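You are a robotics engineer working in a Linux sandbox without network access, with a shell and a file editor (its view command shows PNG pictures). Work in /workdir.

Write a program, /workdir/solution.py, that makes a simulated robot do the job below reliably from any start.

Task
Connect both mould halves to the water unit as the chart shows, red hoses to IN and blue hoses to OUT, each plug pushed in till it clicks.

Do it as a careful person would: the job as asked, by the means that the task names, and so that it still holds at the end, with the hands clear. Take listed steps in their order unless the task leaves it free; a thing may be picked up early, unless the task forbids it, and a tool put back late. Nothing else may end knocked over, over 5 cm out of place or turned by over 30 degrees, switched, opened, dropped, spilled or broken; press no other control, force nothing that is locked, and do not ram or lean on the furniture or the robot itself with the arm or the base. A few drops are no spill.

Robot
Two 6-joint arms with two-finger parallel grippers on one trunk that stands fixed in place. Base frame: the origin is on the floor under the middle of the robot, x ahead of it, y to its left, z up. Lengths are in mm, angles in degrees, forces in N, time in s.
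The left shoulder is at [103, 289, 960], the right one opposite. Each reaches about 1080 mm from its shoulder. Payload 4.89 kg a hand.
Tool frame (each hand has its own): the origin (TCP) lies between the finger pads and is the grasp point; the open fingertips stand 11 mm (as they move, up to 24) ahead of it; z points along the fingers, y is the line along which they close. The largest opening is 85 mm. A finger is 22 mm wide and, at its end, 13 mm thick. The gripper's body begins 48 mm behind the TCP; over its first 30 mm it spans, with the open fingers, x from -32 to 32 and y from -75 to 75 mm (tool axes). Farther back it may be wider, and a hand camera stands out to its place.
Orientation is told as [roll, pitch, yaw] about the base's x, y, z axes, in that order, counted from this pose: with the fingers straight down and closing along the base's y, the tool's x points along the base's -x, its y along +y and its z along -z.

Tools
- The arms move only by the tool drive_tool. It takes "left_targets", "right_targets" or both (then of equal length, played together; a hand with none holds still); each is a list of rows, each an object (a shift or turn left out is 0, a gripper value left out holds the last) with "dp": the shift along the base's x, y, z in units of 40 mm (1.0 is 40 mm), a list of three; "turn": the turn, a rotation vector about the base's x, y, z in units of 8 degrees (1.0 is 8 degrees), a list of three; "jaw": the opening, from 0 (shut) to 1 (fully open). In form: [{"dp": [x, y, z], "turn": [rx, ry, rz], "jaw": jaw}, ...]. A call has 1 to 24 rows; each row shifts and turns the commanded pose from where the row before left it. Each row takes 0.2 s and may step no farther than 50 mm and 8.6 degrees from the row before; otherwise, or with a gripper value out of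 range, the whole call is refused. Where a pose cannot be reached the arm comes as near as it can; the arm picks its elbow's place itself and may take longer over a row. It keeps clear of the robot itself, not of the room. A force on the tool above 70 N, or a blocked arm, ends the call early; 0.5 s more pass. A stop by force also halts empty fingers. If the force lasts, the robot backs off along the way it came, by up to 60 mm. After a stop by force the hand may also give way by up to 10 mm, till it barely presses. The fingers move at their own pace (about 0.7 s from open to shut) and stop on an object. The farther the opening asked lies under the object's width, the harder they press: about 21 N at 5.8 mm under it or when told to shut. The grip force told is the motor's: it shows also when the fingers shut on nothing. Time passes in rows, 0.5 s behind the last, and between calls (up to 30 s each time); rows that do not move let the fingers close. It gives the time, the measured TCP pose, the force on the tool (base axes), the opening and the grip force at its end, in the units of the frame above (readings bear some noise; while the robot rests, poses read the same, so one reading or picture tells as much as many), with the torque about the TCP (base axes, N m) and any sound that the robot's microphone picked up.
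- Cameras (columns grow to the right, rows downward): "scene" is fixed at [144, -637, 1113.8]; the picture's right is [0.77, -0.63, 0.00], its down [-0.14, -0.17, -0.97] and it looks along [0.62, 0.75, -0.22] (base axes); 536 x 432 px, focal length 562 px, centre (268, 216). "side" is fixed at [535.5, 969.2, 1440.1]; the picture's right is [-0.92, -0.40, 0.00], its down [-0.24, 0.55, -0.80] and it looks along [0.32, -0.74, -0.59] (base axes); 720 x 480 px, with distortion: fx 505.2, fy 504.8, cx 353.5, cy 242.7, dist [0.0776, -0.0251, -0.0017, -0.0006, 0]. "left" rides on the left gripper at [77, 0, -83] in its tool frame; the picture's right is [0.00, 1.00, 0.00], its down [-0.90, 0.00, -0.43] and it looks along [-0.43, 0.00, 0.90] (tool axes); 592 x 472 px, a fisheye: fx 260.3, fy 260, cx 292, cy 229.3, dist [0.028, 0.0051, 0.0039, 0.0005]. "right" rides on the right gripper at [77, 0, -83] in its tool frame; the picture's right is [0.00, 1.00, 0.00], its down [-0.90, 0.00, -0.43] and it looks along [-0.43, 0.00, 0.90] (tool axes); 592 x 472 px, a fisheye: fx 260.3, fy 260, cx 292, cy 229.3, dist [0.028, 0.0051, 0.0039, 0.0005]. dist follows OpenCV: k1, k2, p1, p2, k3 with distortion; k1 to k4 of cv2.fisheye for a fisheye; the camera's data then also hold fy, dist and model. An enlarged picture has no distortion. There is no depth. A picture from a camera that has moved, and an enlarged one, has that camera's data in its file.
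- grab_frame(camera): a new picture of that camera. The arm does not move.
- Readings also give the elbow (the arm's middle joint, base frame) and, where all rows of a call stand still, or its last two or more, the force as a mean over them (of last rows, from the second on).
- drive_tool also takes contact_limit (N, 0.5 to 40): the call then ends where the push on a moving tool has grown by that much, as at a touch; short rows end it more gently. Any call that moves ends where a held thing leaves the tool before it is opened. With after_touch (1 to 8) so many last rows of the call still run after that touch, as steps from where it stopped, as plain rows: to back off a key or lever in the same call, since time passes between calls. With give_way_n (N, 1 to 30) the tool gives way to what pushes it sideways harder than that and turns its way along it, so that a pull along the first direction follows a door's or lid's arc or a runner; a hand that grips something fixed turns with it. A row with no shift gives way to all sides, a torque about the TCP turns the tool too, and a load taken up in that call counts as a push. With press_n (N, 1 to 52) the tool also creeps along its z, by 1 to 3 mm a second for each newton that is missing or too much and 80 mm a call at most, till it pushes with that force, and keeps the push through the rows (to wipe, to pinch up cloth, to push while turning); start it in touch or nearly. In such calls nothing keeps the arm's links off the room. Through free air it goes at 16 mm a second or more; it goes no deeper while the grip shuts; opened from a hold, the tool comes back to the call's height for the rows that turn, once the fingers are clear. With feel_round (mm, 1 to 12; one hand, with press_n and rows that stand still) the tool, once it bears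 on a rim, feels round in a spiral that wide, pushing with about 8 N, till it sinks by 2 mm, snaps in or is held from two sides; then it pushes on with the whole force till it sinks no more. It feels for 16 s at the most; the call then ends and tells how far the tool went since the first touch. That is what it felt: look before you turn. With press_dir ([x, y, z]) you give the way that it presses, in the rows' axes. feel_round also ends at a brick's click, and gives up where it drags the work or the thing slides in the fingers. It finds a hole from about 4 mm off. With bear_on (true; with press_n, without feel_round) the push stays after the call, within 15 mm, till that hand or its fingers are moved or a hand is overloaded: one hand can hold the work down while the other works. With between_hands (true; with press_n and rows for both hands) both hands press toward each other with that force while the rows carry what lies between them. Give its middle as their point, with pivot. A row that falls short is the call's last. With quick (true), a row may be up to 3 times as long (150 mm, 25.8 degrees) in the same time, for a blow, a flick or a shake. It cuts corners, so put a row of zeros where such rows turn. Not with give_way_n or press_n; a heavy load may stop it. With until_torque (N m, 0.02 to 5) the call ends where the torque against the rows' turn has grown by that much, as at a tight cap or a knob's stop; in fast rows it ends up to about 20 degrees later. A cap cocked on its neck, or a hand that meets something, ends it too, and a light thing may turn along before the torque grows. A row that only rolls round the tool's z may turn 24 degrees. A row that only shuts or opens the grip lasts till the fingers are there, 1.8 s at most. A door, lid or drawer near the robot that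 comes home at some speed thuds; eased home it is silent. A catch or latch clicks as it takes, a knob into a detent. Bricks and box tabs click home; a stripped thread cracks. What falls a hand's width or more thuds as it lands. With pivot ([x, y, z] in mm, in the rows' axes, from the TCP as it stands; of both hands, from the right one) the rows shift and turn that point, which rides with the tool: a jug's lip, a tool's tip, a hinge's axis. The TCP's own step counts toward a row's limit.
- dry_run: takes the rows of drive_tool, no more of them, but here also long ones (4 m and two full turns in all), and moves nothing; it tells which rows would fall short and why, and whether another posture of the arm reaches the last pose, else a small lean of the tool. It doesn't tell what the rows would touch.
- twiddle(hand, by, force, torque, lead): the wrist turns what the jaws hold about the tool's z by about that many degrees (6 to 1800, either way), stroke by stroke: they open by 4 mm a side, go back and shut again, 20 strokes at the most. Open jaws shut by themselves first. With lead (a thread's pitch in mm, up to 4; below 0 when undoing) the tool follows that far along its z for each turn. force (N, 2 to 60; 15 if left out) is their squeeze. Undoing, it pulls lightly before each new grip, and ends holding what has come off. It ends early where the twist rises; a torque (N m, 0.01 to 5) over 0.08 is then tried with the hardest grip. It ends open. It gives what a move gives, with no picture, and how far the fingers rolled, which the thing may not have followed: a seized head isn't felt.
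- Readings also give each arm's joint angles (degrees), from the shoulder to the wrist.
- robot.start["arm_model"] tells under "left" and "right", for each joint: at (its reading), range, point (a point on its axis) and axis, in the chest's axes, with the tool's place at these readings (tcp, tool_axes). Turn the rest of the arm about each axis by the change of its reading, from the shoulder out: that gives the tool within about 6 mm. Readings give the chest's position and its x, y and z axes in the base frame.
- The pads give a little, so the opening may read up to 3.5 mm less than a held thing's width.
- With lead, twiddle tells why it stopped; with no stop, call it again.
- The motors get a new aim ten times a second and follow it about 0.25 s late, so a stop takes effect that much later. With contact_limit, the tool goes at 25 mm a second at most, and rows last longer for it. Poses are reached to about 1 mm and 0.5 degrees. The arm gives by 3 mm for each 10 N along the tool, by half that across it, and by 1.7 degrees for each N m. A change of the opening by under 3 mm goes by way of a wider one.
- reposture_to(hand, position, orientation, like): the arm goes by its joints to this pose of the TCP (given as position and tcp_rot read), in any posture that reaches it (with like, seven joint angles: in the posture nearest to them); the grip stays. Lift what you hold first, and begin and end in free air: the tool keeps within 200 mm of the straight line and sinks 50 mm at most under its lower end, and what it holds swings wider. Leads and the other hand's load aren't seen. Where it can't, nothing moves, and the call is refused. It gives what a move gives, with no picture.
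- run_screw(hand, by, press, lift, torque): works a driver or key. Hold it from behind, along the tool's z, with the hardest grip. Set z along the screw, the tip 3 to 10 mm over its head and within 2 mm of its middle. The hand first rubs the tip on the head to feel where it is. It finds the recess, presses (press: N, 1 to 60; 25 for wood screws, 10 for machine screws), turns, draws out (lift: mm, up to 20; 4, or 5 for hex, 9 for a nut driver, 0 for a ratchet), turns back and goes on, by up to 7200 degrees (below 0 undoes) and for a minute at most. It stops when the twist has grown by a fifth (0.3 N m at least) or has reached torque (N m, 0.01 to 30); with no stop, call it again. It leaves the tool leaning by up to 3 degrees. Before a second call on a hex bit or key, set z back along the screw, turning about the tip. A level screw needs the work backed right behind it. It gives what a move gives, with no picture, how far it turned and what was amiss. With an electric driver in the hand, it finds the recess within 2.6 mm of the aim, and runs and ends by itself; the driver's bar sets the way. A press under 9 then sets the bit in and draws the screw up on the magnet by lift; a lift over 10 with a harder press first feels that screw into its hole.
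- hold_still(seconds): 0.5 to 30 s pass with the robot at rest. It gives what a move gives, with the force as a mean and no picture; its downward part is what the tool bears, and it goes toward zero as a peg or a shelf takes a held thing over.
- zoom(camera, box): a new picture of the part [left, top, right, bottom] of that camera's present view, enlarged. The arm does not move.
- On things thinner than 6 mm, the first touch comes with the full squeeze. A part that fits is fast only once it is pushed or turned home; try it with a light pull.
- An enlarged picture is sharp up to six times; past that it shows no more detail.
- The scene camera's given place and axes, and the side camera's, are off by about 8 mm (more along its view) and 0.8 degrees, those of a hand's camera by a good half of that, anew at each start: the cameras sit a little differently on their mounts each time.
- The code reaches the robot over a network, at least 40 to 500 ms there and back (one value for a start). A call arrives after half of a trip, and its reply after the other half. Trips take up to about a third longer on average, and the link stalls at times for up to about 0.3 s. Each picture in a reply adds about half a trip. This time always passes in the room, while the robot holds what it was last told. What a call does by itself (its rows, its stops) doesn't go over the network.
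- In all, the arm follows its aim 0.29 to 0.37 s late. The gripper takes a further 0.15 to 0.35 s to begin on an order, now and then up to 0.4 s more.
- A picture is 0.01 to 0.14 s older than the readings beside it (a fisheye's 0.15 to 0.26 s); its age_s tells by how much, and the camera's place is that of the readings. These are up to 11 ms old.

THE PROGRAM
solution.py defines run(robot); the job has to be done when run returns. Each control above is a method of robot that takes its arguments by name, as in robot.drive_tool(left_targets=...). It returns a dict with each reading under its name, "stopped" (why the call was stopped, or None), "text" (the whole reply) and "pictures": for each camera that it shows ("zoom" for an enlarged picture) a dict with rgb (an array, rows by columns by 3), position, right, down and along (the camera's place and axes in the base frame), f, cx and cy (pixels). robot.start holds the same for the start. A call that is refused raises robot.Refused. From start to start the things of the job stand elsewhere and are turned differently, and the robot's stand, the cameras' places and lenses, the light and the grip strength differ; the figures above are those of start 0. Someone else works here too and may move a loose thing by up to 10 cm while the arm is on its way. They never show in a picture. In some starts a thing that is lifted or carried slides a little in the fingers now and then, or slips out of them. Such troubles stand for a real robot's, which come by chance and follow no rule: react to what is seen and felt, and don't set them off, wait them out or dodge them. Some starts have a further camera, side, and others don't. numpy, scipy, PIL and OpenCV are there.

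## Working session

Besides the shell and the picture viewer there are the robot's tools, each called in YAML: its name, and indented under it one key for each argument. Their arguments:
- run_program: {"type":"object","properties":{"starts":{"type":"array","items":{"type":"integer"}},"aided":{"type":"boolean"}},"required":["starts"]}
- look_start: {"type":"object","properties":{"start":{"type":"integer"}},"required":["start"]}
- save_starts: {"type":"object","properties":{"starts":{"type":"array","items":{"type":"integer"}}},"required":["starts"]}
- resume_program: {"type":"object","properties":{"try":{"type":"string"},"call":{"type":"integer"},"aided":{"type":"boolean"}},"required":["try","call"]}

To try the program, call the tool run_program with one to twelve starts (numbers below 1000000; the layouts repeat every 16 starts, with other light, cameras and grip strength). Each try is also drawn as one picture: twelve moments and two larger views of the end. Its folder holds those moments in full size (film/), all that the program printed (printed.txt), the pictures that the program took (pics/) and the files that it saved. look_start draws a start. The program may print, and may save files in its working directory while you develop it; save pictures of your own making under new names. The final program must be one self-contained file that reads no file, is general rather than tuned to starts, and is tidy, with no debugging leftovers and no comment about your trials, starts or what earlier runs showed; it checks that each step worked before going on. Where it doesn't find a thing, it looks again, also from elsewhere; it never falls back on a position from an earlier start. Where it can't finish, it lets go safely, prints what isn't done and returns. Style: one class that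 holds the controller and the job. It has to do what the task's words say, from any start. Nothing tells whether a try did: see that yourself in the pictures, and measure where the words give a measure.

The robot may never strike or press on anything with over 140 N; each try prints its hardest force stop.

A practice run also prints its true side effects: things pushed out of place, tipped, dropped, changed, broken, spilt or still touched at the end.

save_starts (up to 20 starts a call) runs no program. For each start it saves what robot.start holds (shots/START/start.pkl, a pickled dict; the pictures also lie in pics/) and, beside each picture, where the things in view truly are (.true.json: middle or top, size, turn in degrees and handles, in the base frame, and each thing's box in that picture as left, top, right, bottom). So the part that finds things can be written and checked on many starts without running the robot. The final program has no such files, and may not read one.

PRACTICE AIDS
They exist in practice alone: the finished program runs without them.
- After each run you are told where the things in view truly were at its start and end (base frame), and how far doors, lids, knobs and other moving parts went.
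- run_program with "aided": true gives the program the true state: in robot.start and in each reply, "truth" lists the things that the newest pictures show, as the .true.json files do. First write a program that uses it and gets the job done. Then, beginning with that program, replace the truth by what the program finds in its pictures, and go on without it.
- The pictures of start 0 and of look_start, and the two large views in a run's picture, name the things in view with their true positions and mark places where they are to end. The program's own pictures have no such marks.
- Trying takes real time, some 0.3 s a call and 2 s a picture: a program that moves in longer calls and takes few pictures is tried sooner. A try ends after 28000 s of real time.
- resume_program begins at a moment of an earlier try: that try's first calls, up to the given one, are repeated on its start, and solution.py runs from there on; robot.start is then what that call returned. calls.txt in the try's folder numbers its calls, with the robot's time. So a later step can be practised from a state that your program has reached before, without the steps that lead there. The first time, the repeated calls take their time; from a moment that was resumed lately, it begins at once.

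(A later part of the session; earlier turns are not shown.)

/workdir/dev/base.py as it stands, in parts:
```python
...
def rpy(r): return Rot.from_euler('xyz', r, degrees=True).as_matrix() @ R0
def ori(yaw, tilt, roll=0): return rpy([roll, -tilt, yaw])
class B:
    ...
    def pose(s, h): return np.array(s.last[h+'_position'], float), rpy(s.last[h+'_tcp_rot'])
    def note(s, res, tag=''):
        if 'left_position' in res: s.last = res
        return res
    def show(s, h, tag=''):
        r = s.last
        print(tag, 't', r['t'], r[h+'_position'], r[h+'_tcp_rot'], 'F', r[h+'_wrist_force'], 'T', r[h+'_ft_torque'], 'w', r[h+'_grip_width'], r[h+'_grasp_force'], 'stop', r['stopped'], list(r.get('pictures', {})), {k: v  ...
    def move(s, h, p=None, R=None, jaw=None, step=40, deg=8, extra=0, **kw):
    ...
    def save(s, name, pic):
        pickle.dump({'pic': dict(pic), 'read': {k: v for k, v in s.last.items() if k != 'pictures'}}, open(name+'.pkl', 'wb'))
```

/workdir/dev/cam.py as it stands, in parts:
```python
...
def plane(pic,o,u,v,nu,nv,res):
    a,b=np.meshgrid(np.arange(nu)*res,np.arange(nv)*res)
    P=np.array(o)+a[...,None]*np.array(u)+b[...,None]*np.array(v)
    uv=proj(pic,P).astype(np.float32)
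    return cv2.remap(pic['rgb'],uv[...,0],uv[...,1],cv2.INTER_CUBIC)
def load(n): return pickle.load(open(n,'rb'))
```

```bash
cd /workdir; cut -c1-260 runs/003_start0/printed.txt | head -36; cat > dev/mont.py <<'EOF'
import sys, cv2, numpy as np, glob
def mont(files, out='/workdir/pics/t.png', cols=3, size=592):
    ims=[]
    for f in files:
        a=cv2.imread(f) if isinstance(f,str) else f
        s=size/max(a.shape[:2]); a=cv2.resize(a,None,fx=s,fy=s,interpolation=cv2.INTER_AREA)
        if isinstance(f,str): cv2.putText(a,f.split('/')[-1][:-4],(4,16),0,0.55,(0,255,255),1,cv2.LINE_AA)
        ims.append(a)
    H=max(a.shape[0] for a in ims)
    out_ims=[]
    for a in ims:
        o=np.zeros((H,size,3),np.uint8); o[:a.shape[0],:a.shape[1]]=a; out_ims.append(o)
    while len(out_ims)%cols: out_ims.append(out_ims[0]*0)
    cv2.imwrite(out,np.vstack([np.hstack(out_ims[i:i+cols]) for i in range(0,len(out_ims),cols)]))
if __name__=='__main__':
    mont(sys.argv[3:],cols=int(sys.argv[1]),size=int(sys.argv[2]))
EOF
python3 dev/mont.py 3 560 $(ls runs/003_start0/pics/*.png | grep -v 000_)
```

```text
 t 3.6 [720.1, 301.5, 780.2] [0.1, -25.4, -0.3] F [-0.2, 0.6, 0.2] T [-0.05, 0.0, 0.03] w 17.6 0.0 stop None [] {}
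touch18 t 6.4 [721.7, 301.0, 765.6] [0.1, -25.4, -0.3] F [0.7, -0.3, 1.1] T [0.02, -0.01, -0.03] w 17.6 0.1 stop stopped in row 11 (left hand): the force on the tool changed by as much as was asked; the commanded pose now lies on the row's line, as far along a
touch36 t 10.8 [720.6, 299.9, 765.7] [0.1, -25.4, -0.3] F [0.6, -1.3, 0.9] T [-0.02, -0.02, -0.01] w 35.5 0.7 stop stopped in row 11 (left hand): the force on the tool changed by as much as was asked; the commanded pose now lies on the row's line, as far along
 t 14.3 [807.0, 203.4, 816.5] [0.2, -24.8, -55.3] F [-0.5, -0.6, -0.6] T [0.0, 0.02, -0.02] w 35.5 0.0 stop None [] {}
down t 17.4 [805.6, 200.4, 768.6] [-0.3, -24.9, -55.0] F [0.6, 0.1, 0.1] T [0.0, 0.01, 0.03] w 35.5 0.1 stop None [] {}
shut t 19.1 [805.5, 200.6, 768.5] [-0.4, -24.7, -54.5] F [0.0, -0.3, -0.5] T [0.0, 0.01, 0.0] w 18.0 20.6 stop None [] {}
lift t 20.5 [804.6, 204.4, 792.0] [-0.4, -24.7, -54.5] F [-0.1, 0.5, -0.6] T [-0.06, -0.02, 0.02] w 18.0 20.0 stop None [] {}
[('r', [699.0, 127.0, 749.0], -48.0, 90), ('r', [673.0, 522.0, 749.0], 56.0, 90), ('b', [811.0, 197.0, 772.0], -55.0, 90), ('b', [830.0, 536.0, 749.0], 49.0, 90), ('r', [781.0, 108.0, 749.0], 52.0, 90), ('r', [780.0, -288.0, 749.0], -52.0, 90), ('b', [818.0, 9
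pre t 23.6 [810.0, 221.3, 788.8] [0.3, -25.1, -0.5] F [0.8, -0.1, -0.9] T [0.02, -0.01, -0.05] w 18.0 20.5 stop None [] {}
pre t 24.6 [810.0, 223.4, 787.8] [-0.1, -24.9, 0.3] F [0.4, -0.4, -0.6] T [0.0, -0.02, -0.04] w 18.0 20.8 stop None [] {}
[('r', [699.0, 127.0, 749.0], -48.0, 90), ('r', [673.0, 522.0, 749.0], 56.0, 90), ('b', [819.0, 223.0, 768.0], -1.0, 90), ('b', [785.0, 485.0, 749.0], 42.0, 90), ('r', [781.0, 108.0, 749.0], 52.0, 90), ('r', [780.0, -288.0, 749.0], -52.0, 90), ('b', [818.0, 94
push t 26.3 [811.4, 222.6, 788.6] [-0.1, -24.8, 0.3] F [-0.2, -0.5, -1.3] T [-0.02, -0.01, -0.04] w 18.0 20.6 stop None [] {}
    ('b', [821.0, 223.0, 768.0], -1.0, 90) []
push t 27.3 [815.0, 221.2, 787.8] [-0.1, -24.8, 0.3] F [0.2, 0.2, -0.4] T [0.01, 0.01, -0.04] w 18.0 21.3 stop None [] {}
    ('b', [823.0, 222.0, 768.0], -1.0, 90) []
push t 28.4 [816.5, 222.8, 787.9] [-0.1, -24.8, 0.3] F [0.6, 0.0, -0.6] T [-0.02, -0.02, -0.01] w 18.0 20.6 stop None [] {}
    ('b', [824.0, 222.0, 768.0], -1.0, 90) []
push t 29.4 [818.7, 221.7, 788.0] [-0.1, -24.8, 0.3] F [-0.5, 0.9, 0.0] T [0.04, 0.0, -0.06] w 18.0 20.9 stop None [] {}
    ('b', [827.0, 222.0, 768.0], -1.0, 90) []
push t 30.4 [819.9, 223.3, 787.7] [-0.1, -24.8, 0.3] F [-0.2, 1.0, -0.1] T [-0.01, -0.02, -0.04] w 18.0 20.8 stop None [] {}
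    ('b', [828.0, 223.0, 769.0], -1.0, 90) []
push t 31.4 [820.0, 222.6, 787.6] [-0.1, -24.8, 0.3] F [-0.5, 0.3, -0.1] T [0.0, -0.01, -0.06] w 18.0 21.0 stop None [] {}
    ('b', [830.0, 223.0, 768.0], -1.0, 90) []
push t 32.4 [822.2, 222.2, 788.2] [-0.1, -24.8, 0.3] F [0.1, 0.2, -0.8] T [0.02, -0.02, -0.02] w 18.0 21.3 stop None [] {}
    ('b', [832.0, 222.0, 768.0], -1.0, 90) []
push t 33.5 [825.1, 221.9, 788.7] [-0.1, -24.8, 0.3] F [0.4, 0.5, 0.1] T [0.03, -0.02, -0.02] w 18.0 20.5 stop None [] {}
    ('b', [835.0, 222.0, 769.0], -1.0, 90) []
push t 34.5 [825.9, 220.6, 788.7] [0.0, -24.5, 0.2] F [-6.0, 1.0, -0.3] T [0.01, 0.08, -0.01] w 18.0 20.8 stop None [] {}
    ('b', [835.0, 221.0, 769.0], -1.0, 90) []
push t 35.5 [826.0, 220.6, 788.7] [-0.1, -24.4, 0.3] F [-14.0, 0.0, 2.4] T [0.04, 0.18, 0.01] w 18.0 20.7 stop None [] {}
    ('b', [835.0, 221.0, 769.0], -1.0, 90) []
push t 36.5 [826.2, 220.5, 788.8] [-0.1, -24.0, 0.1] F [-17.6, 0.7, 2.9] T [0.01, 0.31, 0.03] w 18.0 20.4 stop None [] {}
    ('b', [835.0, 221.0, 769.0], 0.0, 89) []
push t 37.5 [827.8, 221.2, 787.5] [-0.1, -23.6, 0.2] F [-25.0, 0.5, 2.3] T [-0.01, 0.42, 0.03] w 18.0 20.4 stop None [] {}
    ('b', [835.0, 221.0, 769.0], 0.0, 90) []
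push t 38.6 [830.2, 220.8, 787.1] [-0.1, -23.7, 0.2] F [-18.1, 0.3, 0.1] T [0.03, 0.38, 0.01] w 18.0 20.5 stop None [] {}
```

View /workdir/pics/t.png

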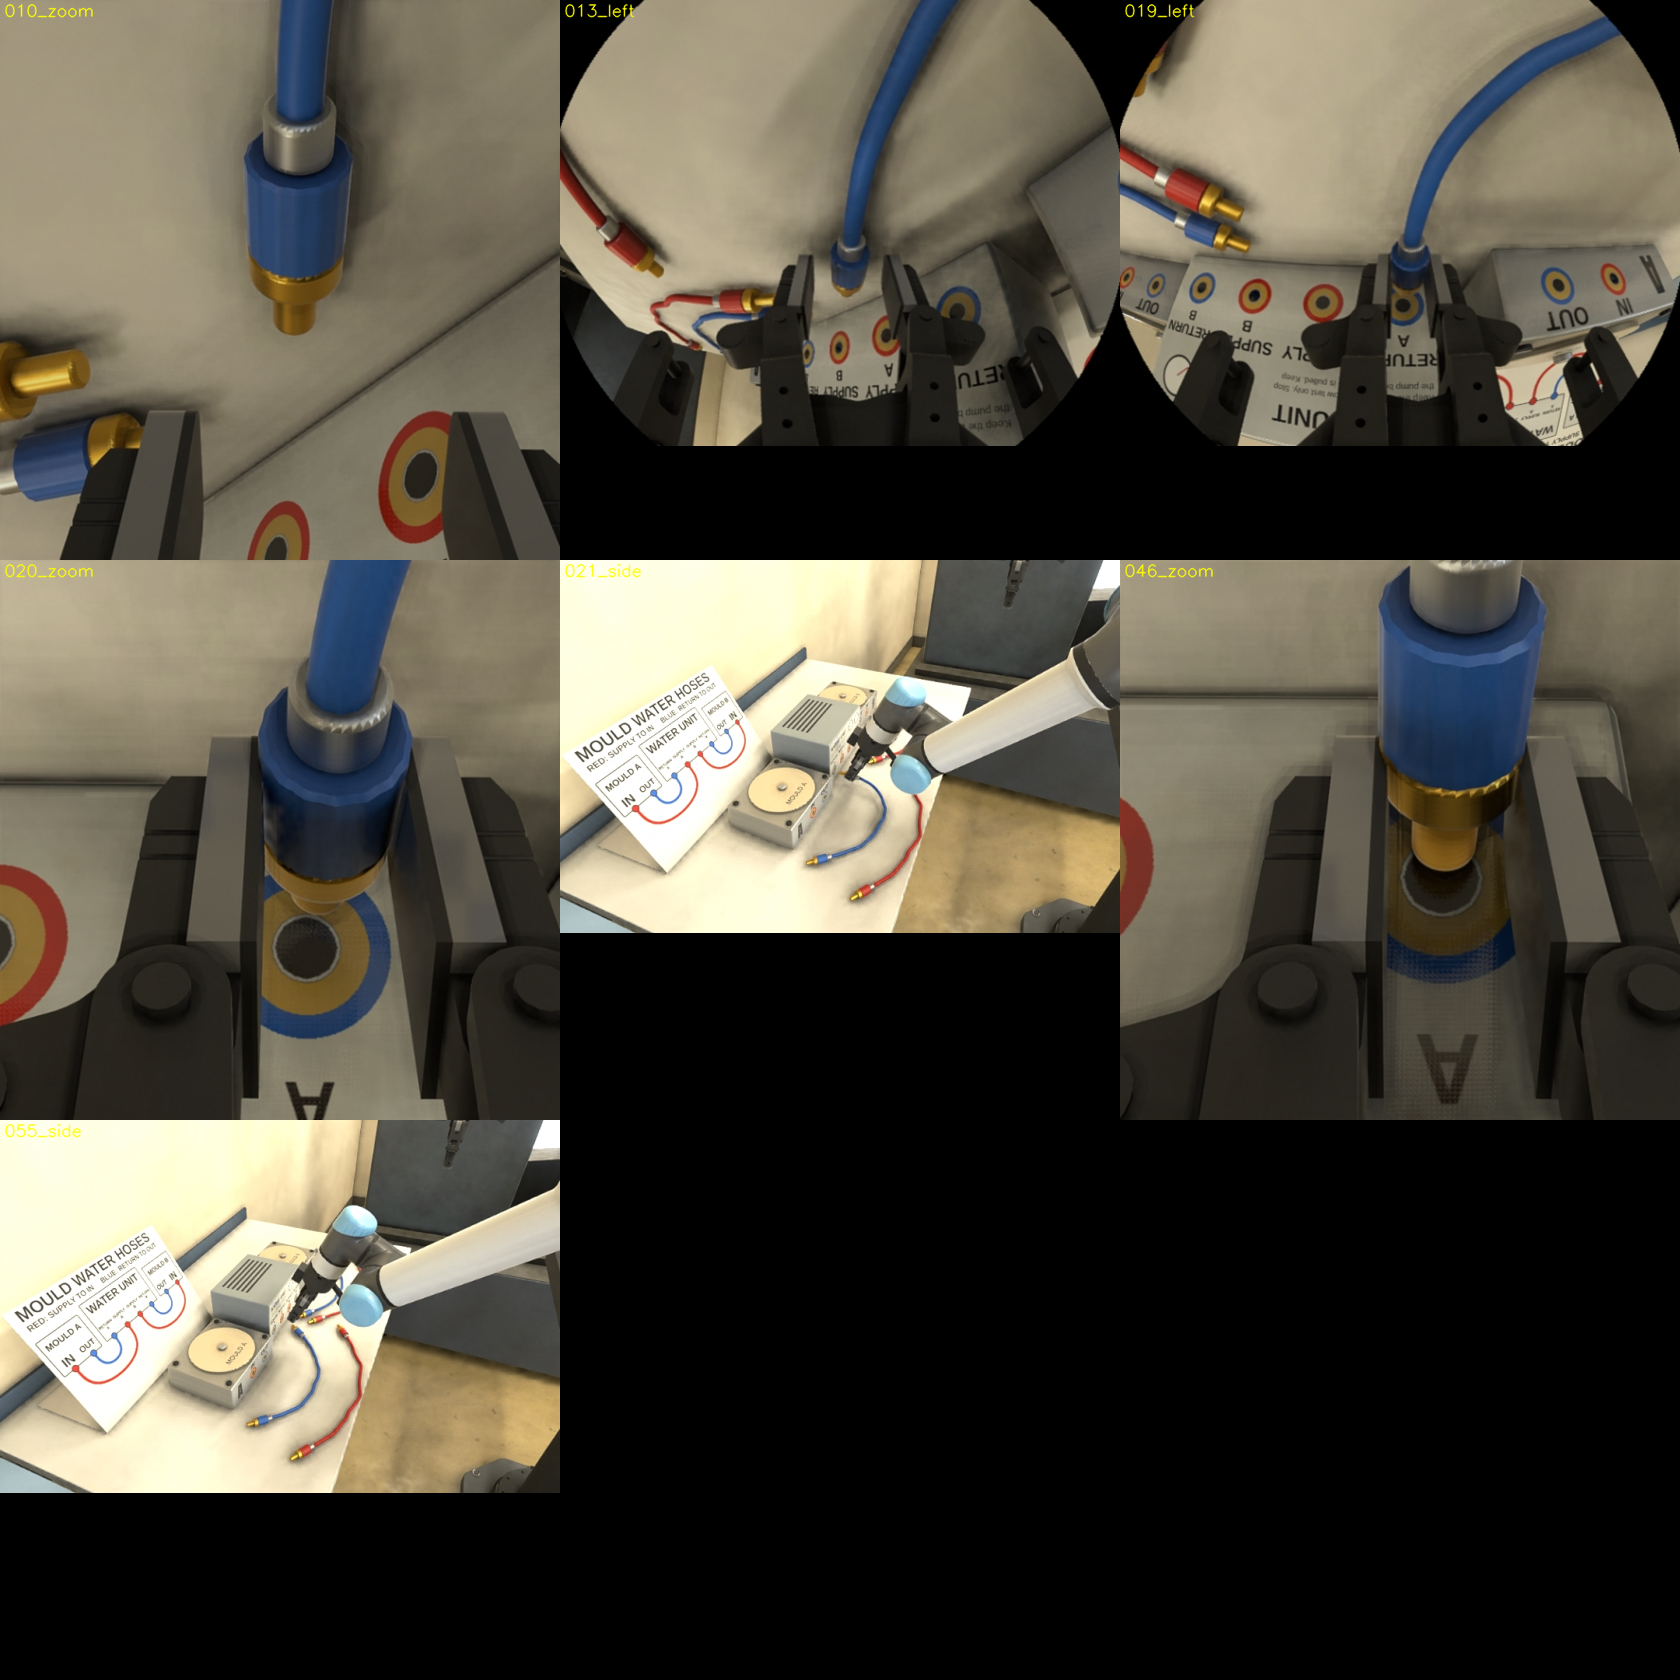

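```bash
cd /workdir; sed -n 12,20p runs/003_start0/calls.txt; grep touch18 runs/003_start0/printed.txt; cat dev/base.py > solution.py; cat >> solution.py <<'EOF'
TILT=25
def U(a): return np.array([np.cos(np.radians(a)), np.sin(np.radians(a)), 0])
Z=np.array([0,0,1.])
def plugs(r): return [(t['name'][0], t['centre'], t['yaw']+90, t['tilt']) for t in r['truth'] if 'plug' in t['name']]
def near(r, c, p):
    return min([q for q in plugs(r) if q[0]==c], key=lambda q: np.linalg.norm(np.array(q[1])-p))
def extra(r): return [l for l in r['text'].split('\n') if not l.startswith(('left', 'right', 'chest', 't:'))]
def run(robot):
    b = B(robot); h='left'
    def pic(name, box=None):
        r = robot.grab_frame(camera=h) if box is None else robot.zoom(camera=h, box=box)
        b.save(name, list(r['pictures'].values())[0]); return r
    def step(d, tag, **kw):
        r = b.note(robot.drive_tool(left_targets=[{'dp': list(np.array(d)/40)}], **kw)); b.show(h, tag); print('   ', near(r, 'b', [835,222,770]), extra(r)); return r
    step([12, 0, 3.5], 'up')
    pic('a', [252, 240, 342, 350])
    for i in range(16):
        r = step([2,0,0], 'push')
        if r[h+'_wrist_force'][0] < -17: break
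    pic('b', [252, 240, 342, 350])
    for i in range(6):
        r = step([-2,0,0], 'pull')
    r = b.move(h, jaw=36/85); print(plugs(r))
    p, R = b.pose(h)
    r = b.move(h, p+70*Z-40*U(0)); r = robot.grab_frame(camera='left'); print(plugs(r))
EOF
```

```text
12 20.5 s drive_tool
13 23.6 s drive_tool
14 24.6 s drive_tool
15 24.7 s grab_frame
16 25.0 s zoom
17 25.2 s grab_frame
18 26.3 s drive_tool
19 27.3 s drive_tool
20 28.4 s drive_tool
touch18 t 6.4 [721.7, 301.0, 765.6] [0.1, -25.4, -0.3] F [0.7, -0.3, 1.1] T [0.02, -0.01, -0.03] w 17.6 0.1 stop stopped in row 11 (left hand): the force on the tool changed by as much as was asked; the commanded pose now lies on the row's line, as far along as the tool got [] {}
```

resume_program:
  try: "runs/003_start0"
  call: 15
  aided: true

```text
start 0: the program ran to its end; ended at 50 s after 25 calls; force stops 0; side effects: none; picture: runs/004_start0/film.png
truly, at the start (base frame, mm): red hose middle [629.0, 321.0, 745.0]; red hose plug middle [699.0, 127.0, 749.0], turned -138.0 degrees; red hose plug middle [673.0, 522.0, 749.0], turned -34.0 degrees; blue hose middle [771.0, 367.0, 745.0]; blue hose plug middle [811.0, 194.0, 749.0], turned -145.0 degrees; blue hose plug middle [831.0, 535.0, 749.0], turned -41.0 degrees; red hose middle [724.0, -90.0, 745.0]; red hose plug middle [781.0, 108.0, 749.0], turned -38.0 degrees; red hose plug middle [780.0, -288.0, 749.0], turned -142.0 degrees; blue hose middle [781.0, -81.0, 745.0]; blue hose plug middle [818.0, 94.0, 749.0], turned -34.0 degrees; blue hose plug middle [844.0, -247.0, 749.0], turned -138.0 degrees
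truly, at the end (base frame, mm): red hose middle [629.0, 321.0, 745.0]; red hose plug middle [699.0, 127.0, 749.0], turned -138.0 degrees; red hose plug middle [673.0, 522.0, 749.0], turned -34.0 degrees; blue hose middle [742.0, 326.0, 753.0]; blue hose plug middle [850.0, 221.0, 772.0], turned -91.0 degrees; blue hose plug middle [780.0, 486.0, 749.0], turned -43.0 degrees; red hose middle [724.0, -90.0, 745.0]; red hose plug middle [781.0, 108.0, 749.0], turned -38.0 degrees; red hose plug middle [780.0, -288.0, 749.0], turned -142.0 degrees; blue hose middle [781.0, -81.0, 745.0]; blue hose plug middle [818.0, 94.0, 749.0], turned -34.0 degrees; blue hose plug middle [844.0, -247.0, 749.0], turned -138.0 degrees; water unit middle [948.0, 140.0, 805.0], turned -90.0 degrees; mould half middle [930.0, 377.0, 780.0], turned -92.0 degrees; mould half middle [968.0, -90.0, 780.0], turned -92.0 degrees; hose chart middle [1157.0, 423.0, 873.0], turned -90.0 degrees
790.8] [0.2, -24.6, 0.1] F [-10.4, -1.5, 0.8] T [-0.04, 0.11, -0.09] w 18.0 20.5 stop None [] {}
    ('b', [846.0, 221.0, 772.0], 0.0, 90) []
push t 36.5 [835.9, 220.6, 792.0] [0.1, -24.4, 0.1] F [-14.3, -1.2, 0.4] T [-0.03, 0.25, -0.04] w 18.0 20.6 stop None [] {}
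    ('b', [847.0, 221.0, 772.0], 0.0, 90) []
push t 37.5 [841.5, 220.8, 790.8] [0.1, -24.5, -0.1] F [-12.7, -0.9, 1.3] T [-0.02, 0.17, -0.07] w 18.0 21.5 stop None [] {}
    ('b', [850.0, 221.0, 772.0], 0.0, 90) ['heard: snap']
push t 38.5 [841.7, 220.5, 791.2] [0.2, -24.4, 0.0] F [-14.6, -1.6, -0.2] T [-0.05, 0.23, -0.06] w 18.0 21.3 stop None [] {}
    ('b', [851.0, 221.0, 772.0], 0.0, 90) []
push t 39.6 [841.8, 220.5, 791.2] [0.1, -24.2, -0.1] F [-20.3, -1.5, 0.8] T [-0.05, 0.29, -0.06] w 18.0 20.8 stop None [] {}
    ('b', [851.0, 221.0, 772.0], 0.0, 90) []
pull t 40.8 [841.7, 220.5, 791.1] [0.2, -24.5, 0.0] F [-13.1, -3.2, 1.3] T [0.0, 0.24, -0.03] w 18.0 20.8 stop None [] {}
    ('b', [851.0, 221.0, 772.0], 0.0, 90) []
pull t 41.8 [841.7, 220.5, 791.1] [0.1, -24.6, 0.0] F [-8.6, -3.5, -1.0] T [-0.08, 0.21, -0.06] w 18.0 20.3 stop None [] {}
    ('b', [851.0, 221.0, 772.0], 0.0, 90) []
pull t 43.0 [841.6, 220.6, 790.9] [-0.1, -24.7, 0.1] F [-0.3, -4.8, -2.6] T [-0.08, 0.11, -0.06] w 18.0 21.1 stop None [] {}
    ('b', [851.0, 221.0, 772.0], 0.0, 90) []
pull t 44.1 [841.4, 220.6, 790.8] [0.0, -25.1, 0.0] F [3.8, -2.7, -0.7] T [-0.09, -0.01, -0.12] w 18.0 20.8 stop None [] {}
    ('b', [851.0, 221.0, 772.0], 0.0, 91) []
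pull t 45.1 [840.7, 220.4, 791.8] [-0.1, -25.4, 0.0] F [7.7, -3.4, -1.6] T [-0.07, -0.07, -0.15] w 18.0 21.0 stop None [] {}
    ('b', [851.0, 221.0, 772.0], 0.0, 91) []
pull t 46.1 [839.1, 221.0, 791.4] [0.0, -25.5, -0.1] F [12.7, -5.0, -3.3] T [-0.06, -0.1, -0.18] w 18.0 20.7 stop None [] {}
    ('b', [850.0, 221.0, 772.0], -1.0, 91) []
[('r', [699.0, 127.0, 749.0], -48.0, 90), ('r', [673.0, 522.0, 749.0], 56.0, 90), ('b', [850.0, 221.0, 772.0], -1.0, 91), ('b', [780.0, 486.0, 749.0], 47.0, 90), ('r', [781.0, 108.0, 749.0], 52.0, 90), ('r', [780.0, -288.0, 749.0], -52.0, 90), ('b', [818.0, 94.0, 749.0], 56.0, 90), ('b', [844.0, -247.0, 749.0], -48.0, 90)]
[('r', [699.0, 127.0, 749.0], -48.0, 90), ('r', [673.0, 522.0, 749.0], 56.0, 90), ('b', [850.0, 221.0, 772.0], -1.0, 91), ('b', [780.0, 486.0, 749.0], 47.0, 90), ('r', [781.0, 108.0, 749.0], 52.0, 90), ('r', [780.0, -288.0, 749.0], -52.0, 90), ('b', [818.0, 94.0, 749.0], 56.0, 90), ('b', [844.0, -247.0, 749.0], -48.0, 90)]
```

```bash
cd /workdir; head -26 runs/004_start0/printed.txt | paste - - | sed 's/stop None.*{}//' | cut -c1-200;  python3 dev/mont.py 3 560 $(ls runs/004_start0/pics/*.png | grep -v 000_| tail -3)
```

```text
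up t 25.9 [820.3, 222.5, 791.4] [0.2, -25.2, 0.1] F [-0.1, -0.9, -0.6] T [0.01, -0.03, 0.0] w 18.0 20.5 	    ('b', [831.0, 222.0, 772.0], 0.0, 90) []
push t 27.2 [823.8, 220.7, 791.9] [0.2, -25.2, 0.1] F [0.8, 0.5, 0.0] T [0.03, -0.08, -0.04] w 18.0 21.0 	    ('b', [833.0, 222.0, 772.0], 0.0, 90) []
push t 28.2 [824.7, 222.5, 791.2] [0.2, -25.2, 0.1] F [-0.1, 0.0, -0.4] T [0.03, -0.04, -0.05] w 18.0 20.9 	    ('b', [835.0, 223.0, 772.0], 0.0, 90) []
push t 29.3 [826.7, 220.4, 791.0] [0.2, -24.9, 0.0] F [-3.4, 0.0, -0.5] T [-0.03, 0.02, -0.08] w 18.0 20.3 	    ('b', [836.0, 222.0, 772.0], 0.0, 90) []
push t 30.3 [829.3, 221.3, 790.8] [0.0, -25.0, -0.1] F [-2.2, -4.0, 0.3] T [-0.11, 0.01, -0.19] w 18.0 21.0 	    ('b', [839.0, 221.0, 772.0], -1.0, 90) []
push t 31.4 [830.0, 221.7, 790.3] [0.1, -25.0, 0.1] F [-3.6, -1.8, -1.1] T [0.0, 0.1, -0.11] w 18.0 20.4 	    ('b', [840.0, 221.0, 772.0], 0.0, 90) []
push t 32.4 [831.2, 220.3, 790.7] [0.0, -24.9, 0.0] F [-6.7, -1.4, 0.0] T [-0.05, 0.1, -0.06] w 18.0 21.3 	    ('b', [841.0, 221.0, 772.0], 0.0, 90) []
push t 33.4 [834.4, 220.4, 790.5] [0.0, -24.8, 0.0] F [-4.0, -2.5, -2.3] T [-0.03, 0.11, -0.1] w 18.0 20.9 	    ('b', [844.0, 221.0, 772.0], 0.0, 90) []
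push t 34.5 [834.9, 220.1, 792.1] [0.2, -24.6, 0.1] F [-5.3, -0.4, -1.1] T [-0.04, 0.09, -0.03] w 18.0 21.1 	    ('b', [845.0, 221.0, 772.0], 0.0, 90) []
push t 35.5 [836.0, 221.6, 790.8] [0.2, -24.6, 0.1] F [-10.4, -1.5, 0.8] T [-0.04, 0.11, -0.09] w 18.0 20.5 	    ('b', [846.0, 221.0, 772.0], 0.0, 90) []
push t 36.5 [835.9, 220.6, 792.0] [0.1, -24.4, 0.1] F [-14.3, -1.2, 0.4] T [-0.03, 0.25, -0.04] w 18.0 20.6 	    ('b', [847.0, 221.0, 772.0], 0.0, 90) []
push t 37.5 [841.5, 220.8, 790.8] [0.1, -24.5, -0.1] F [-12.7, -0.9, 1.3] T [-0.02, 0.17, -0.07] w 18.0 21.5 	    ('b', [850.0, 221.0, 772.0], 0.0, 90) ['heard: snap']
push t 38.5 [841.7, 220.5, 791.2] [0.2, -24.4, 0.0] F [-14.6, -1.6, -0.2] T [-0.05, 0.23, -0.06] w 18.0 21.3 	    ('b', [851.0, 221.0, 772.0], 0.0, 90) []
```

View /workdir/pics/t.png

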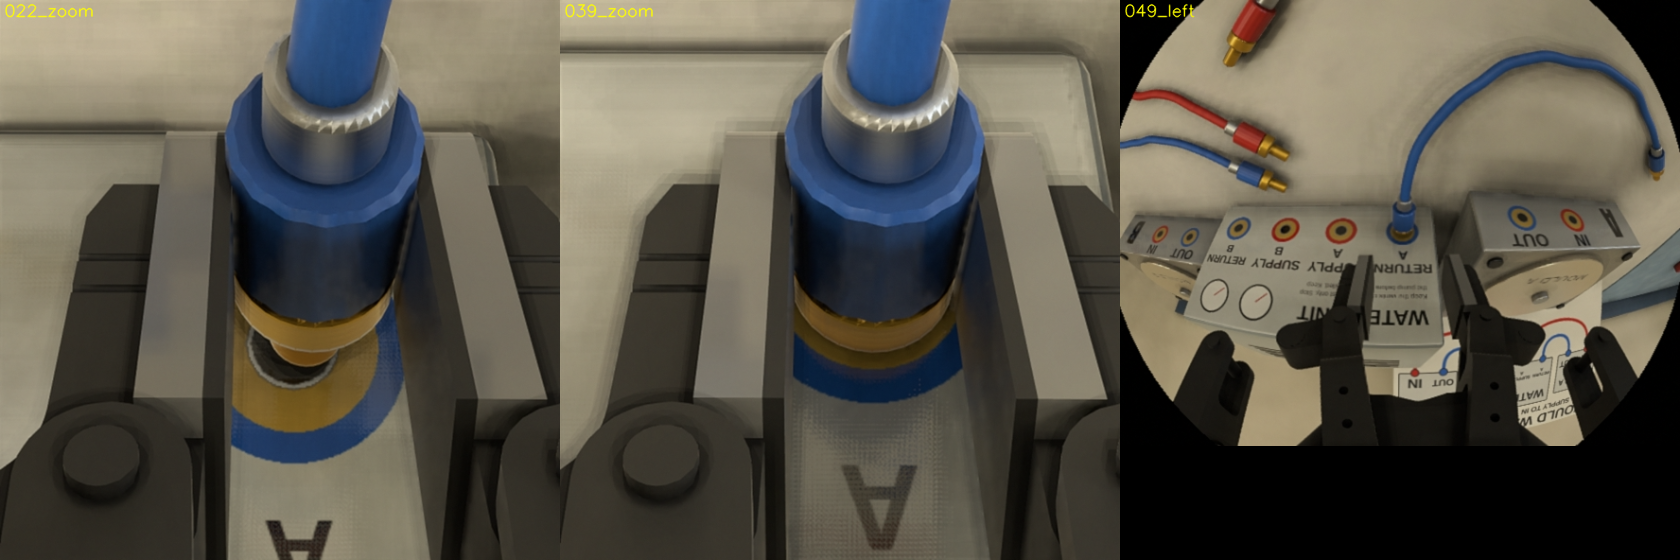

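```bash
cd /workdir; cat dev/base.py > solution.py; cat >> solution.py <<'EOF'
def run(robot):
    b = B(robot)
    def pic(h, name, box=None):
        r = robot.grab_frame(camera=h) if box is None else robot.zoom(camera=h, box=box)
        b.save(name, list(r['pictures'].values())[0]); return r
    b.move('left', [640, 300, 900], ori(0, 0), jaw=1.0)
    pic('left', 'f85', [150, 230, 450, 400])
    b.move('left', jaw=50/85); pic('left', 'f50', [200, 230, 400, 400])
    b.move('left', jaw=30/85); pic('left', 'f30', [230, 230, 370, 370])
    b.move('left', [640, 300, 1000], ori(0, 0))
    b.move('right', [560, -130, 1030], ori(0, 0))
    b.move('right', [640, -80, 1030], ori(90, 64.5)); b.show('right')
    pic('right', 'side', [190, 120, 400, 330])
    b.move('left', [640, 300, 1000], ori(90, 0))
    pic('right', 'front', [190, 120, 400, 330])
    print(robot.dry_run(left_targets=[{'dp': [12, 0, 0]}]))
EOF
```

```text
(no output)
```

run_program:
  starts: [0]

```text
start 0: the program ran to its end; ended at 17 s after 13 calls; force stops 0; side effects: none; picture: runs/005_start0/film.png
truly, at the start (base frame, mm): red hose middle [629.0, 321.0, 745.0]; red hose plug middle [699.0, 127.0, 749.0], turned -138.0 degrees; red hose plug middle [673.0, 522.0, 749.0], turned -34.0 degrees; blue hose middle [771.0, 367.0, 745.0]; blue hose plug middle [811.0, 194.0, 749.0], turned -145.0 degrees; blue hose plug middle [831.0, 535.0, 749.0], turned -41.0 degrees; red hose middle [724.0, -90.0, 745.0]; red hose plug middle [781.0, 108.0, 749.0], turned -38.0 degrees; red hose plug middle [780.0, -288.0, 749.0], turned -142.0 degrees; blue hose middle [781.0, -81.0, 745.0]; blue hose plug middle [818.0, 94.0, 749.0], turned -34.0 degrees; blue hose plug middle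 [844.0, -247.0, 749.0], turned -138.0 degrees
truly, at the end (base frame, mm): red hose middle [629.0, 321.0, 745.0]; red hose plug middle [699.0, 127.0, 749.0], turned -138.0 degrees; red hose plug middle [673.0, 522.0, 749.0], turned -34.0 degrees; blue hose middle [771.0, 367.0, 745.0]; blue hose plug middle [811.0, 194.0, 749.0], turned -145.0 degrees; blue hose plug middle [831.0, 535.0, 749.0], turned -41.0 degrees; red hose middle [724.0, -90.0, 745.0]; red hose plug middle [781.0, 108.0, 749.0], turned -38.0 degrees; red hose plug middle [780.0, -288.0, 749.0], turned -142.0 degrees; blue hose middle [781.0, -81.0, 745.0]; blue hose plug middle [818.0, 94.0, 749.0], turned -34.0 degrees; blue hose plug middle [844.0, -247.0, 749.0], turned -138.0 degrees; mould half middle [930.0, 377.0, 780.0], turned -92.0 degrees; water unit middle [948.0, 140.0, 805.0], turned -90.0 degrees; mould half middle [968.0, -90.0, 780.0], turned -92.0 degrees
 t 13.0 [639.5, -77.7, 1026.4] [0.2, -64.4, 89.9] F [-0.7, 0.2, 0.1] T [0.03, 0.01, 0.02] w 85.1 0.1 stop None [] {}
{'stopped': None, 'text': 'left hand would fall short: row 1 (row 1: joint 3 at its end (1 is at the shoulder); short by 190.0 mm and 0.0 degrees; no clear posture reaches the last pose from here)', 'left hand would fall short': 'row 1 (row 1: joint 3 at its end (1 is at the shoulder); short by 190.0 mm and 0.0 degrees; no clear posture reaches the last pose from here)', 'pictures': {}}
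```

```bash
cd /workdir/dev; python3 -c "
from cam import *
from base import rpy
from mont import mont
ims=[]
for n,u in (('side',[1,0,0]),('front',[0,1,0])):
    d=load(f'../runs/005_start0/{n}.pkl'); p=d['pic']; R=rpy(d['read']['left_tcp_rot']); t=np.array(d['read']['left_position'])
    u=R@np.array(u,float); v=R[:,2]
    im=plane(p,t-125*u-210*v,u,v,625,625,0.4)
    for x in range(-120,121,20):
        c=int((x+125)/.4); im[:,c][::3]=(0,255,0); cv2.putText(im,str(x),(c-8,618),0,0.35,(255,255,0),1)
    for z in range(-200,41,20):
        c=int((z+210)/.4); im[c,:][::3]=(0,255,0); cv2.putText(im,str(z),(2,c),0,0.35,(255,255,0),1)
    ims.append((255*(im[:,:,::-1]/255.)**0.6).astype(np.uint8))
for n in ['f85','f30']:
    ims.append(load(f'../runs/005_start0/{n}.pkl')['pic']['rgb'][:,:,::-1].copy())
mont(ims,cols=2,size=700)
"
```

```text
Traceback (most recent call last):
  File "<string>", line 13, in <module>
    c=int((z+210)/.4); im[c,:][::3]=(0,255,0); cv2.putText(im,str(z),(2,c),0,0.35,(255,255,0),1)
                       ~~^^^^^
IndexError: index 625 is out of bounds for axis 0 with size 625
```

View /workdir/pics/t.png

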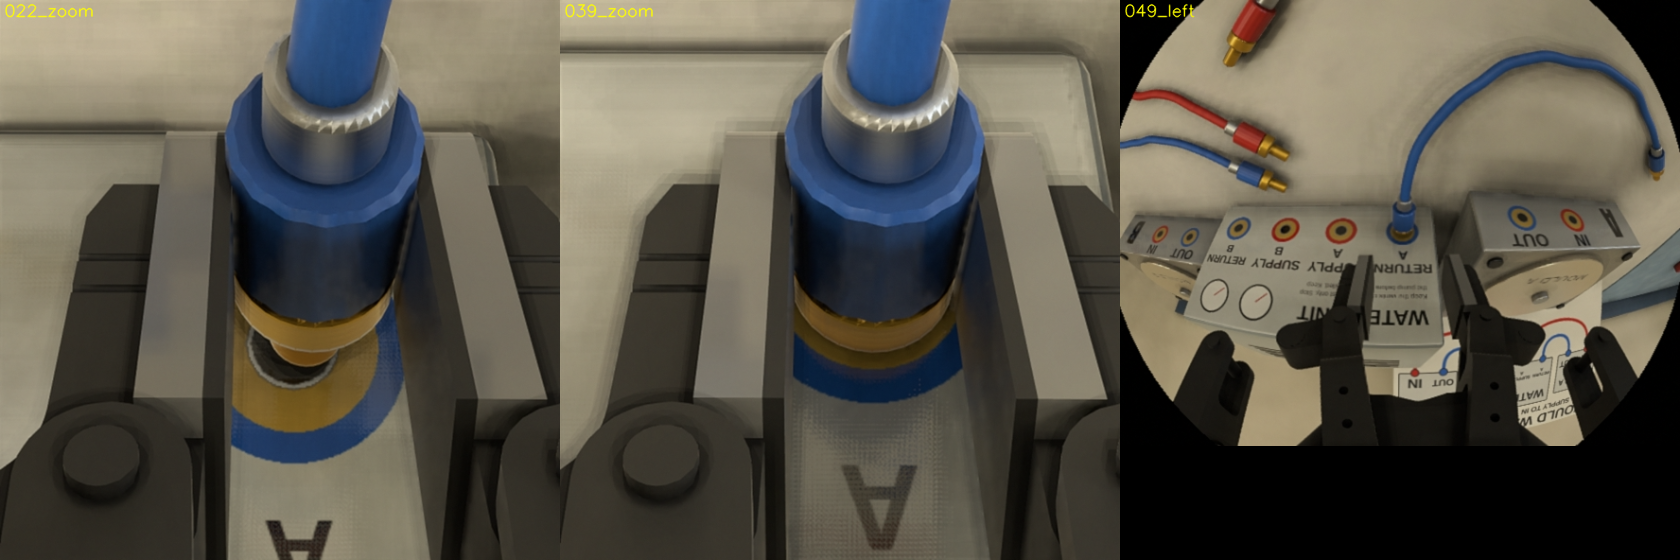

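```bash
cd /workdir/dev; python3 -c "
from cam import *
from base import rpy
from mont import mont
ims=[]
for n,u in (('side',[1,0,0]),('front',[0,1,0])):
    d=load(f'../runs/005_start0/{n}.pkl'); p=d['pic']; R=rpy(d['read']['left_tcp_rot']); t=np.array(d['read']['left_position'])
    u=R@np.array(u,float); v=R[:,2]
    im=plane(p,t-125*u-210*v,u,v,625,625,0.4)
    for x in range(-120,121,20):
        c=int((x+125)/.4); im[:,c][::3]=(0,255,0); cv2.putText(im,str(x),(c-8,618),0,0.35,(255,255,0),1)
    for z in range(-200,39,20):
        c=int((z+210)/.4); im[c,:][::3]=(0,255,0); cv2.putText(im,str(z),(2,c),0,0.35,(255,255,0),1)
    ims.append((255*(im[:,:,::-1]/255.)**0.6).astype(np.uint8))
for n in ['f85','f30']:
    ims.append(load(f'../runs/005_start0/{n}.pkl')['pic']['rgb'][:,:,::-1].copy())
mont(ims,cols=2,size=640)
" && echo ok
```

```text
ok
```

View /workdir/pics/t.png

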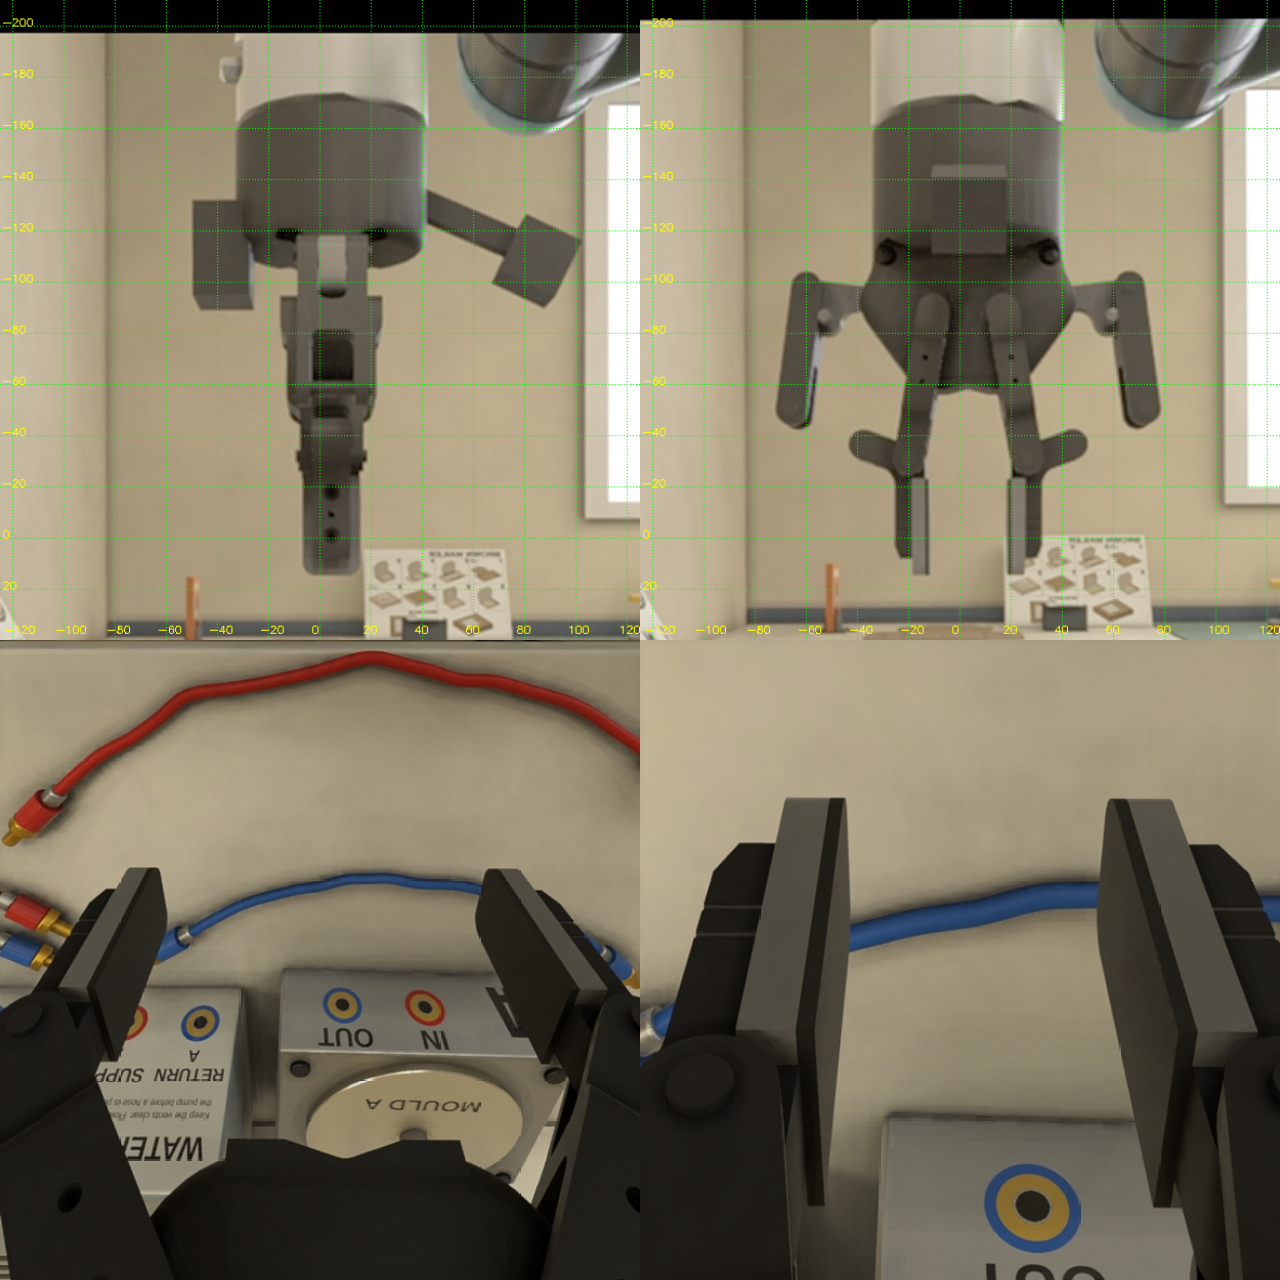

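```bash
cd /workdir; cat dev/base.py > solution.py; cat >> solution.py <<'EOF'
TILT=25
def U(a): return np.array([np.cos(np.radians(a)), np.sin(np.radians(a)), 0])
Z=np.array([0,0,1.])
def plugs(r): return [(t['name'][0], t['centre'], t['yaw']+90, t['tilt']) for t in r['truth'] if 'plug' in t['name']]
def near(r, c, p):
    return min([q for q in plugs(r) if q[0]==c], key=lambda q: np.linalg.norm(np.array(q[1])-p))
def extra(r): return [l for l in r['text'].split('\n') if not l.startswith(('left', 'right', 'chest', 't:'))]
def run(robot):
    b = B(robot); h='left'
    def pic(name, box=None):
        r = robot.grab_frame(camera=h) if box is None else robot.zoom(camera=h, box=box)
        b.save(name, list(r['pictures'].values())[0]); return r
    b.move(h, [760, 200, 860], ori(-90, 0), jaw=28/85)
    b.move(h, [770, 200, 800]); b.move(h, [830, 200, 800], step=3, contact_limit=3); b.show(h, 'coupler')
    b.move(h, [760, 200, 860])
    def grasp(col, p, off, w):
        q = near(b.last, col, p)
        c, a = np.array(q[1], float), q[2]+off
        g = c - 13*U(a) + 17.5*Z
        b.move(h, g+40*Z, ori(a, TILT), jaw=w/85, extra=1)
        b.move(h, g+6*Z, ori(a, TILT), step=10); 
        r = b.note(robot.drive_tool(left_targets=[{'dp': [0,0,-1.5/40]}]*7+[{'dp': [0,0,1/40]}], contact_limit=3, after_touch=1)); b.show(h, 'down')
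        r = b.move(h, jaw=0); b.show(h, 'shut'); print('   was', q, 'hand', a, 'now', near(r, col, c))
        p, R = b.pose(h)
        r = b.move(h, p+25*Z, step=10); b.show(h, 'lift'); print('   ', near(r, col, c))
        return p, near(r, col, c)
    for off, w in ((15, 30), (-15, 30), (25, 34), (-25, 34), (35, 38), (-35, 38)):
        p, q = grasp('r', [673, 522, 749], off, w)
        b.move(h, p+1*Z, step=10); r = b.move(h, jaw=w/85); r = b.move(h, p+40*Z); print('   released', near(r, 'r', p))
    def connect(col, p, off, sock, yaw, tag):
        p, q = grasp(col, p, off, 30)
        p, R = b.pose(h)
        held = R.T@(np.array(q[1])-p); R1 = ori(yaw, TILT)
        pre = np.array(sock)-(28+8)*U(yaw)-R1@held
        b.move(h, pre-25*U(yaw)+15*Z, R1, step=20, deg=6)
        r = b.move(h, pre, R1, step=15, extra=1); b.show(h, 'pre'); q = near(r, col, sock); print('   ', q)
        pic(tag+'pre', [252, 235, 342, 350])
        d = np.array(sock)-36*U(yaw)-np.array(q[1])
        r = b.note(robot.drive_tool(left_targets=[{'dp': list(d/40)}]))
        r = b.note(robot.drive_tool(left_targets=[{'dp': list(U(yaw)*2/40)}]*15, contact_limit=18)); b.show(h, 'push'); print('   ', near(r, col, sock), extra(r))
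        r = b.move(h, jaw=30/85)
        p, R = b.pose(h)
        r = b.move(h, p+70*Z-20*U(yaw)); print(plugs(r))
        b.move(h, [757, 350, 987], ori(0, -5), jaw=1.0, extra=1); pic(tag+'over'); b.move(h, jaw=30/85)
    connect('b', [811, 194, 749], 10, [863, 221, 772], 0, 'a')
    n = U(-2); t = U(88); f = np.array([930, 377, 772])-85*n
    connect('b', [780, 486, 749], 0, f-55*t, -2, 'b')
    connect('r', [699, 127, 749], 0, [863, 167, 772], 0, 'c')
    connect('r', [673, 522, 749], 0, f+5*t, -2, 'd')
EOF
```

```text
(no output)
```

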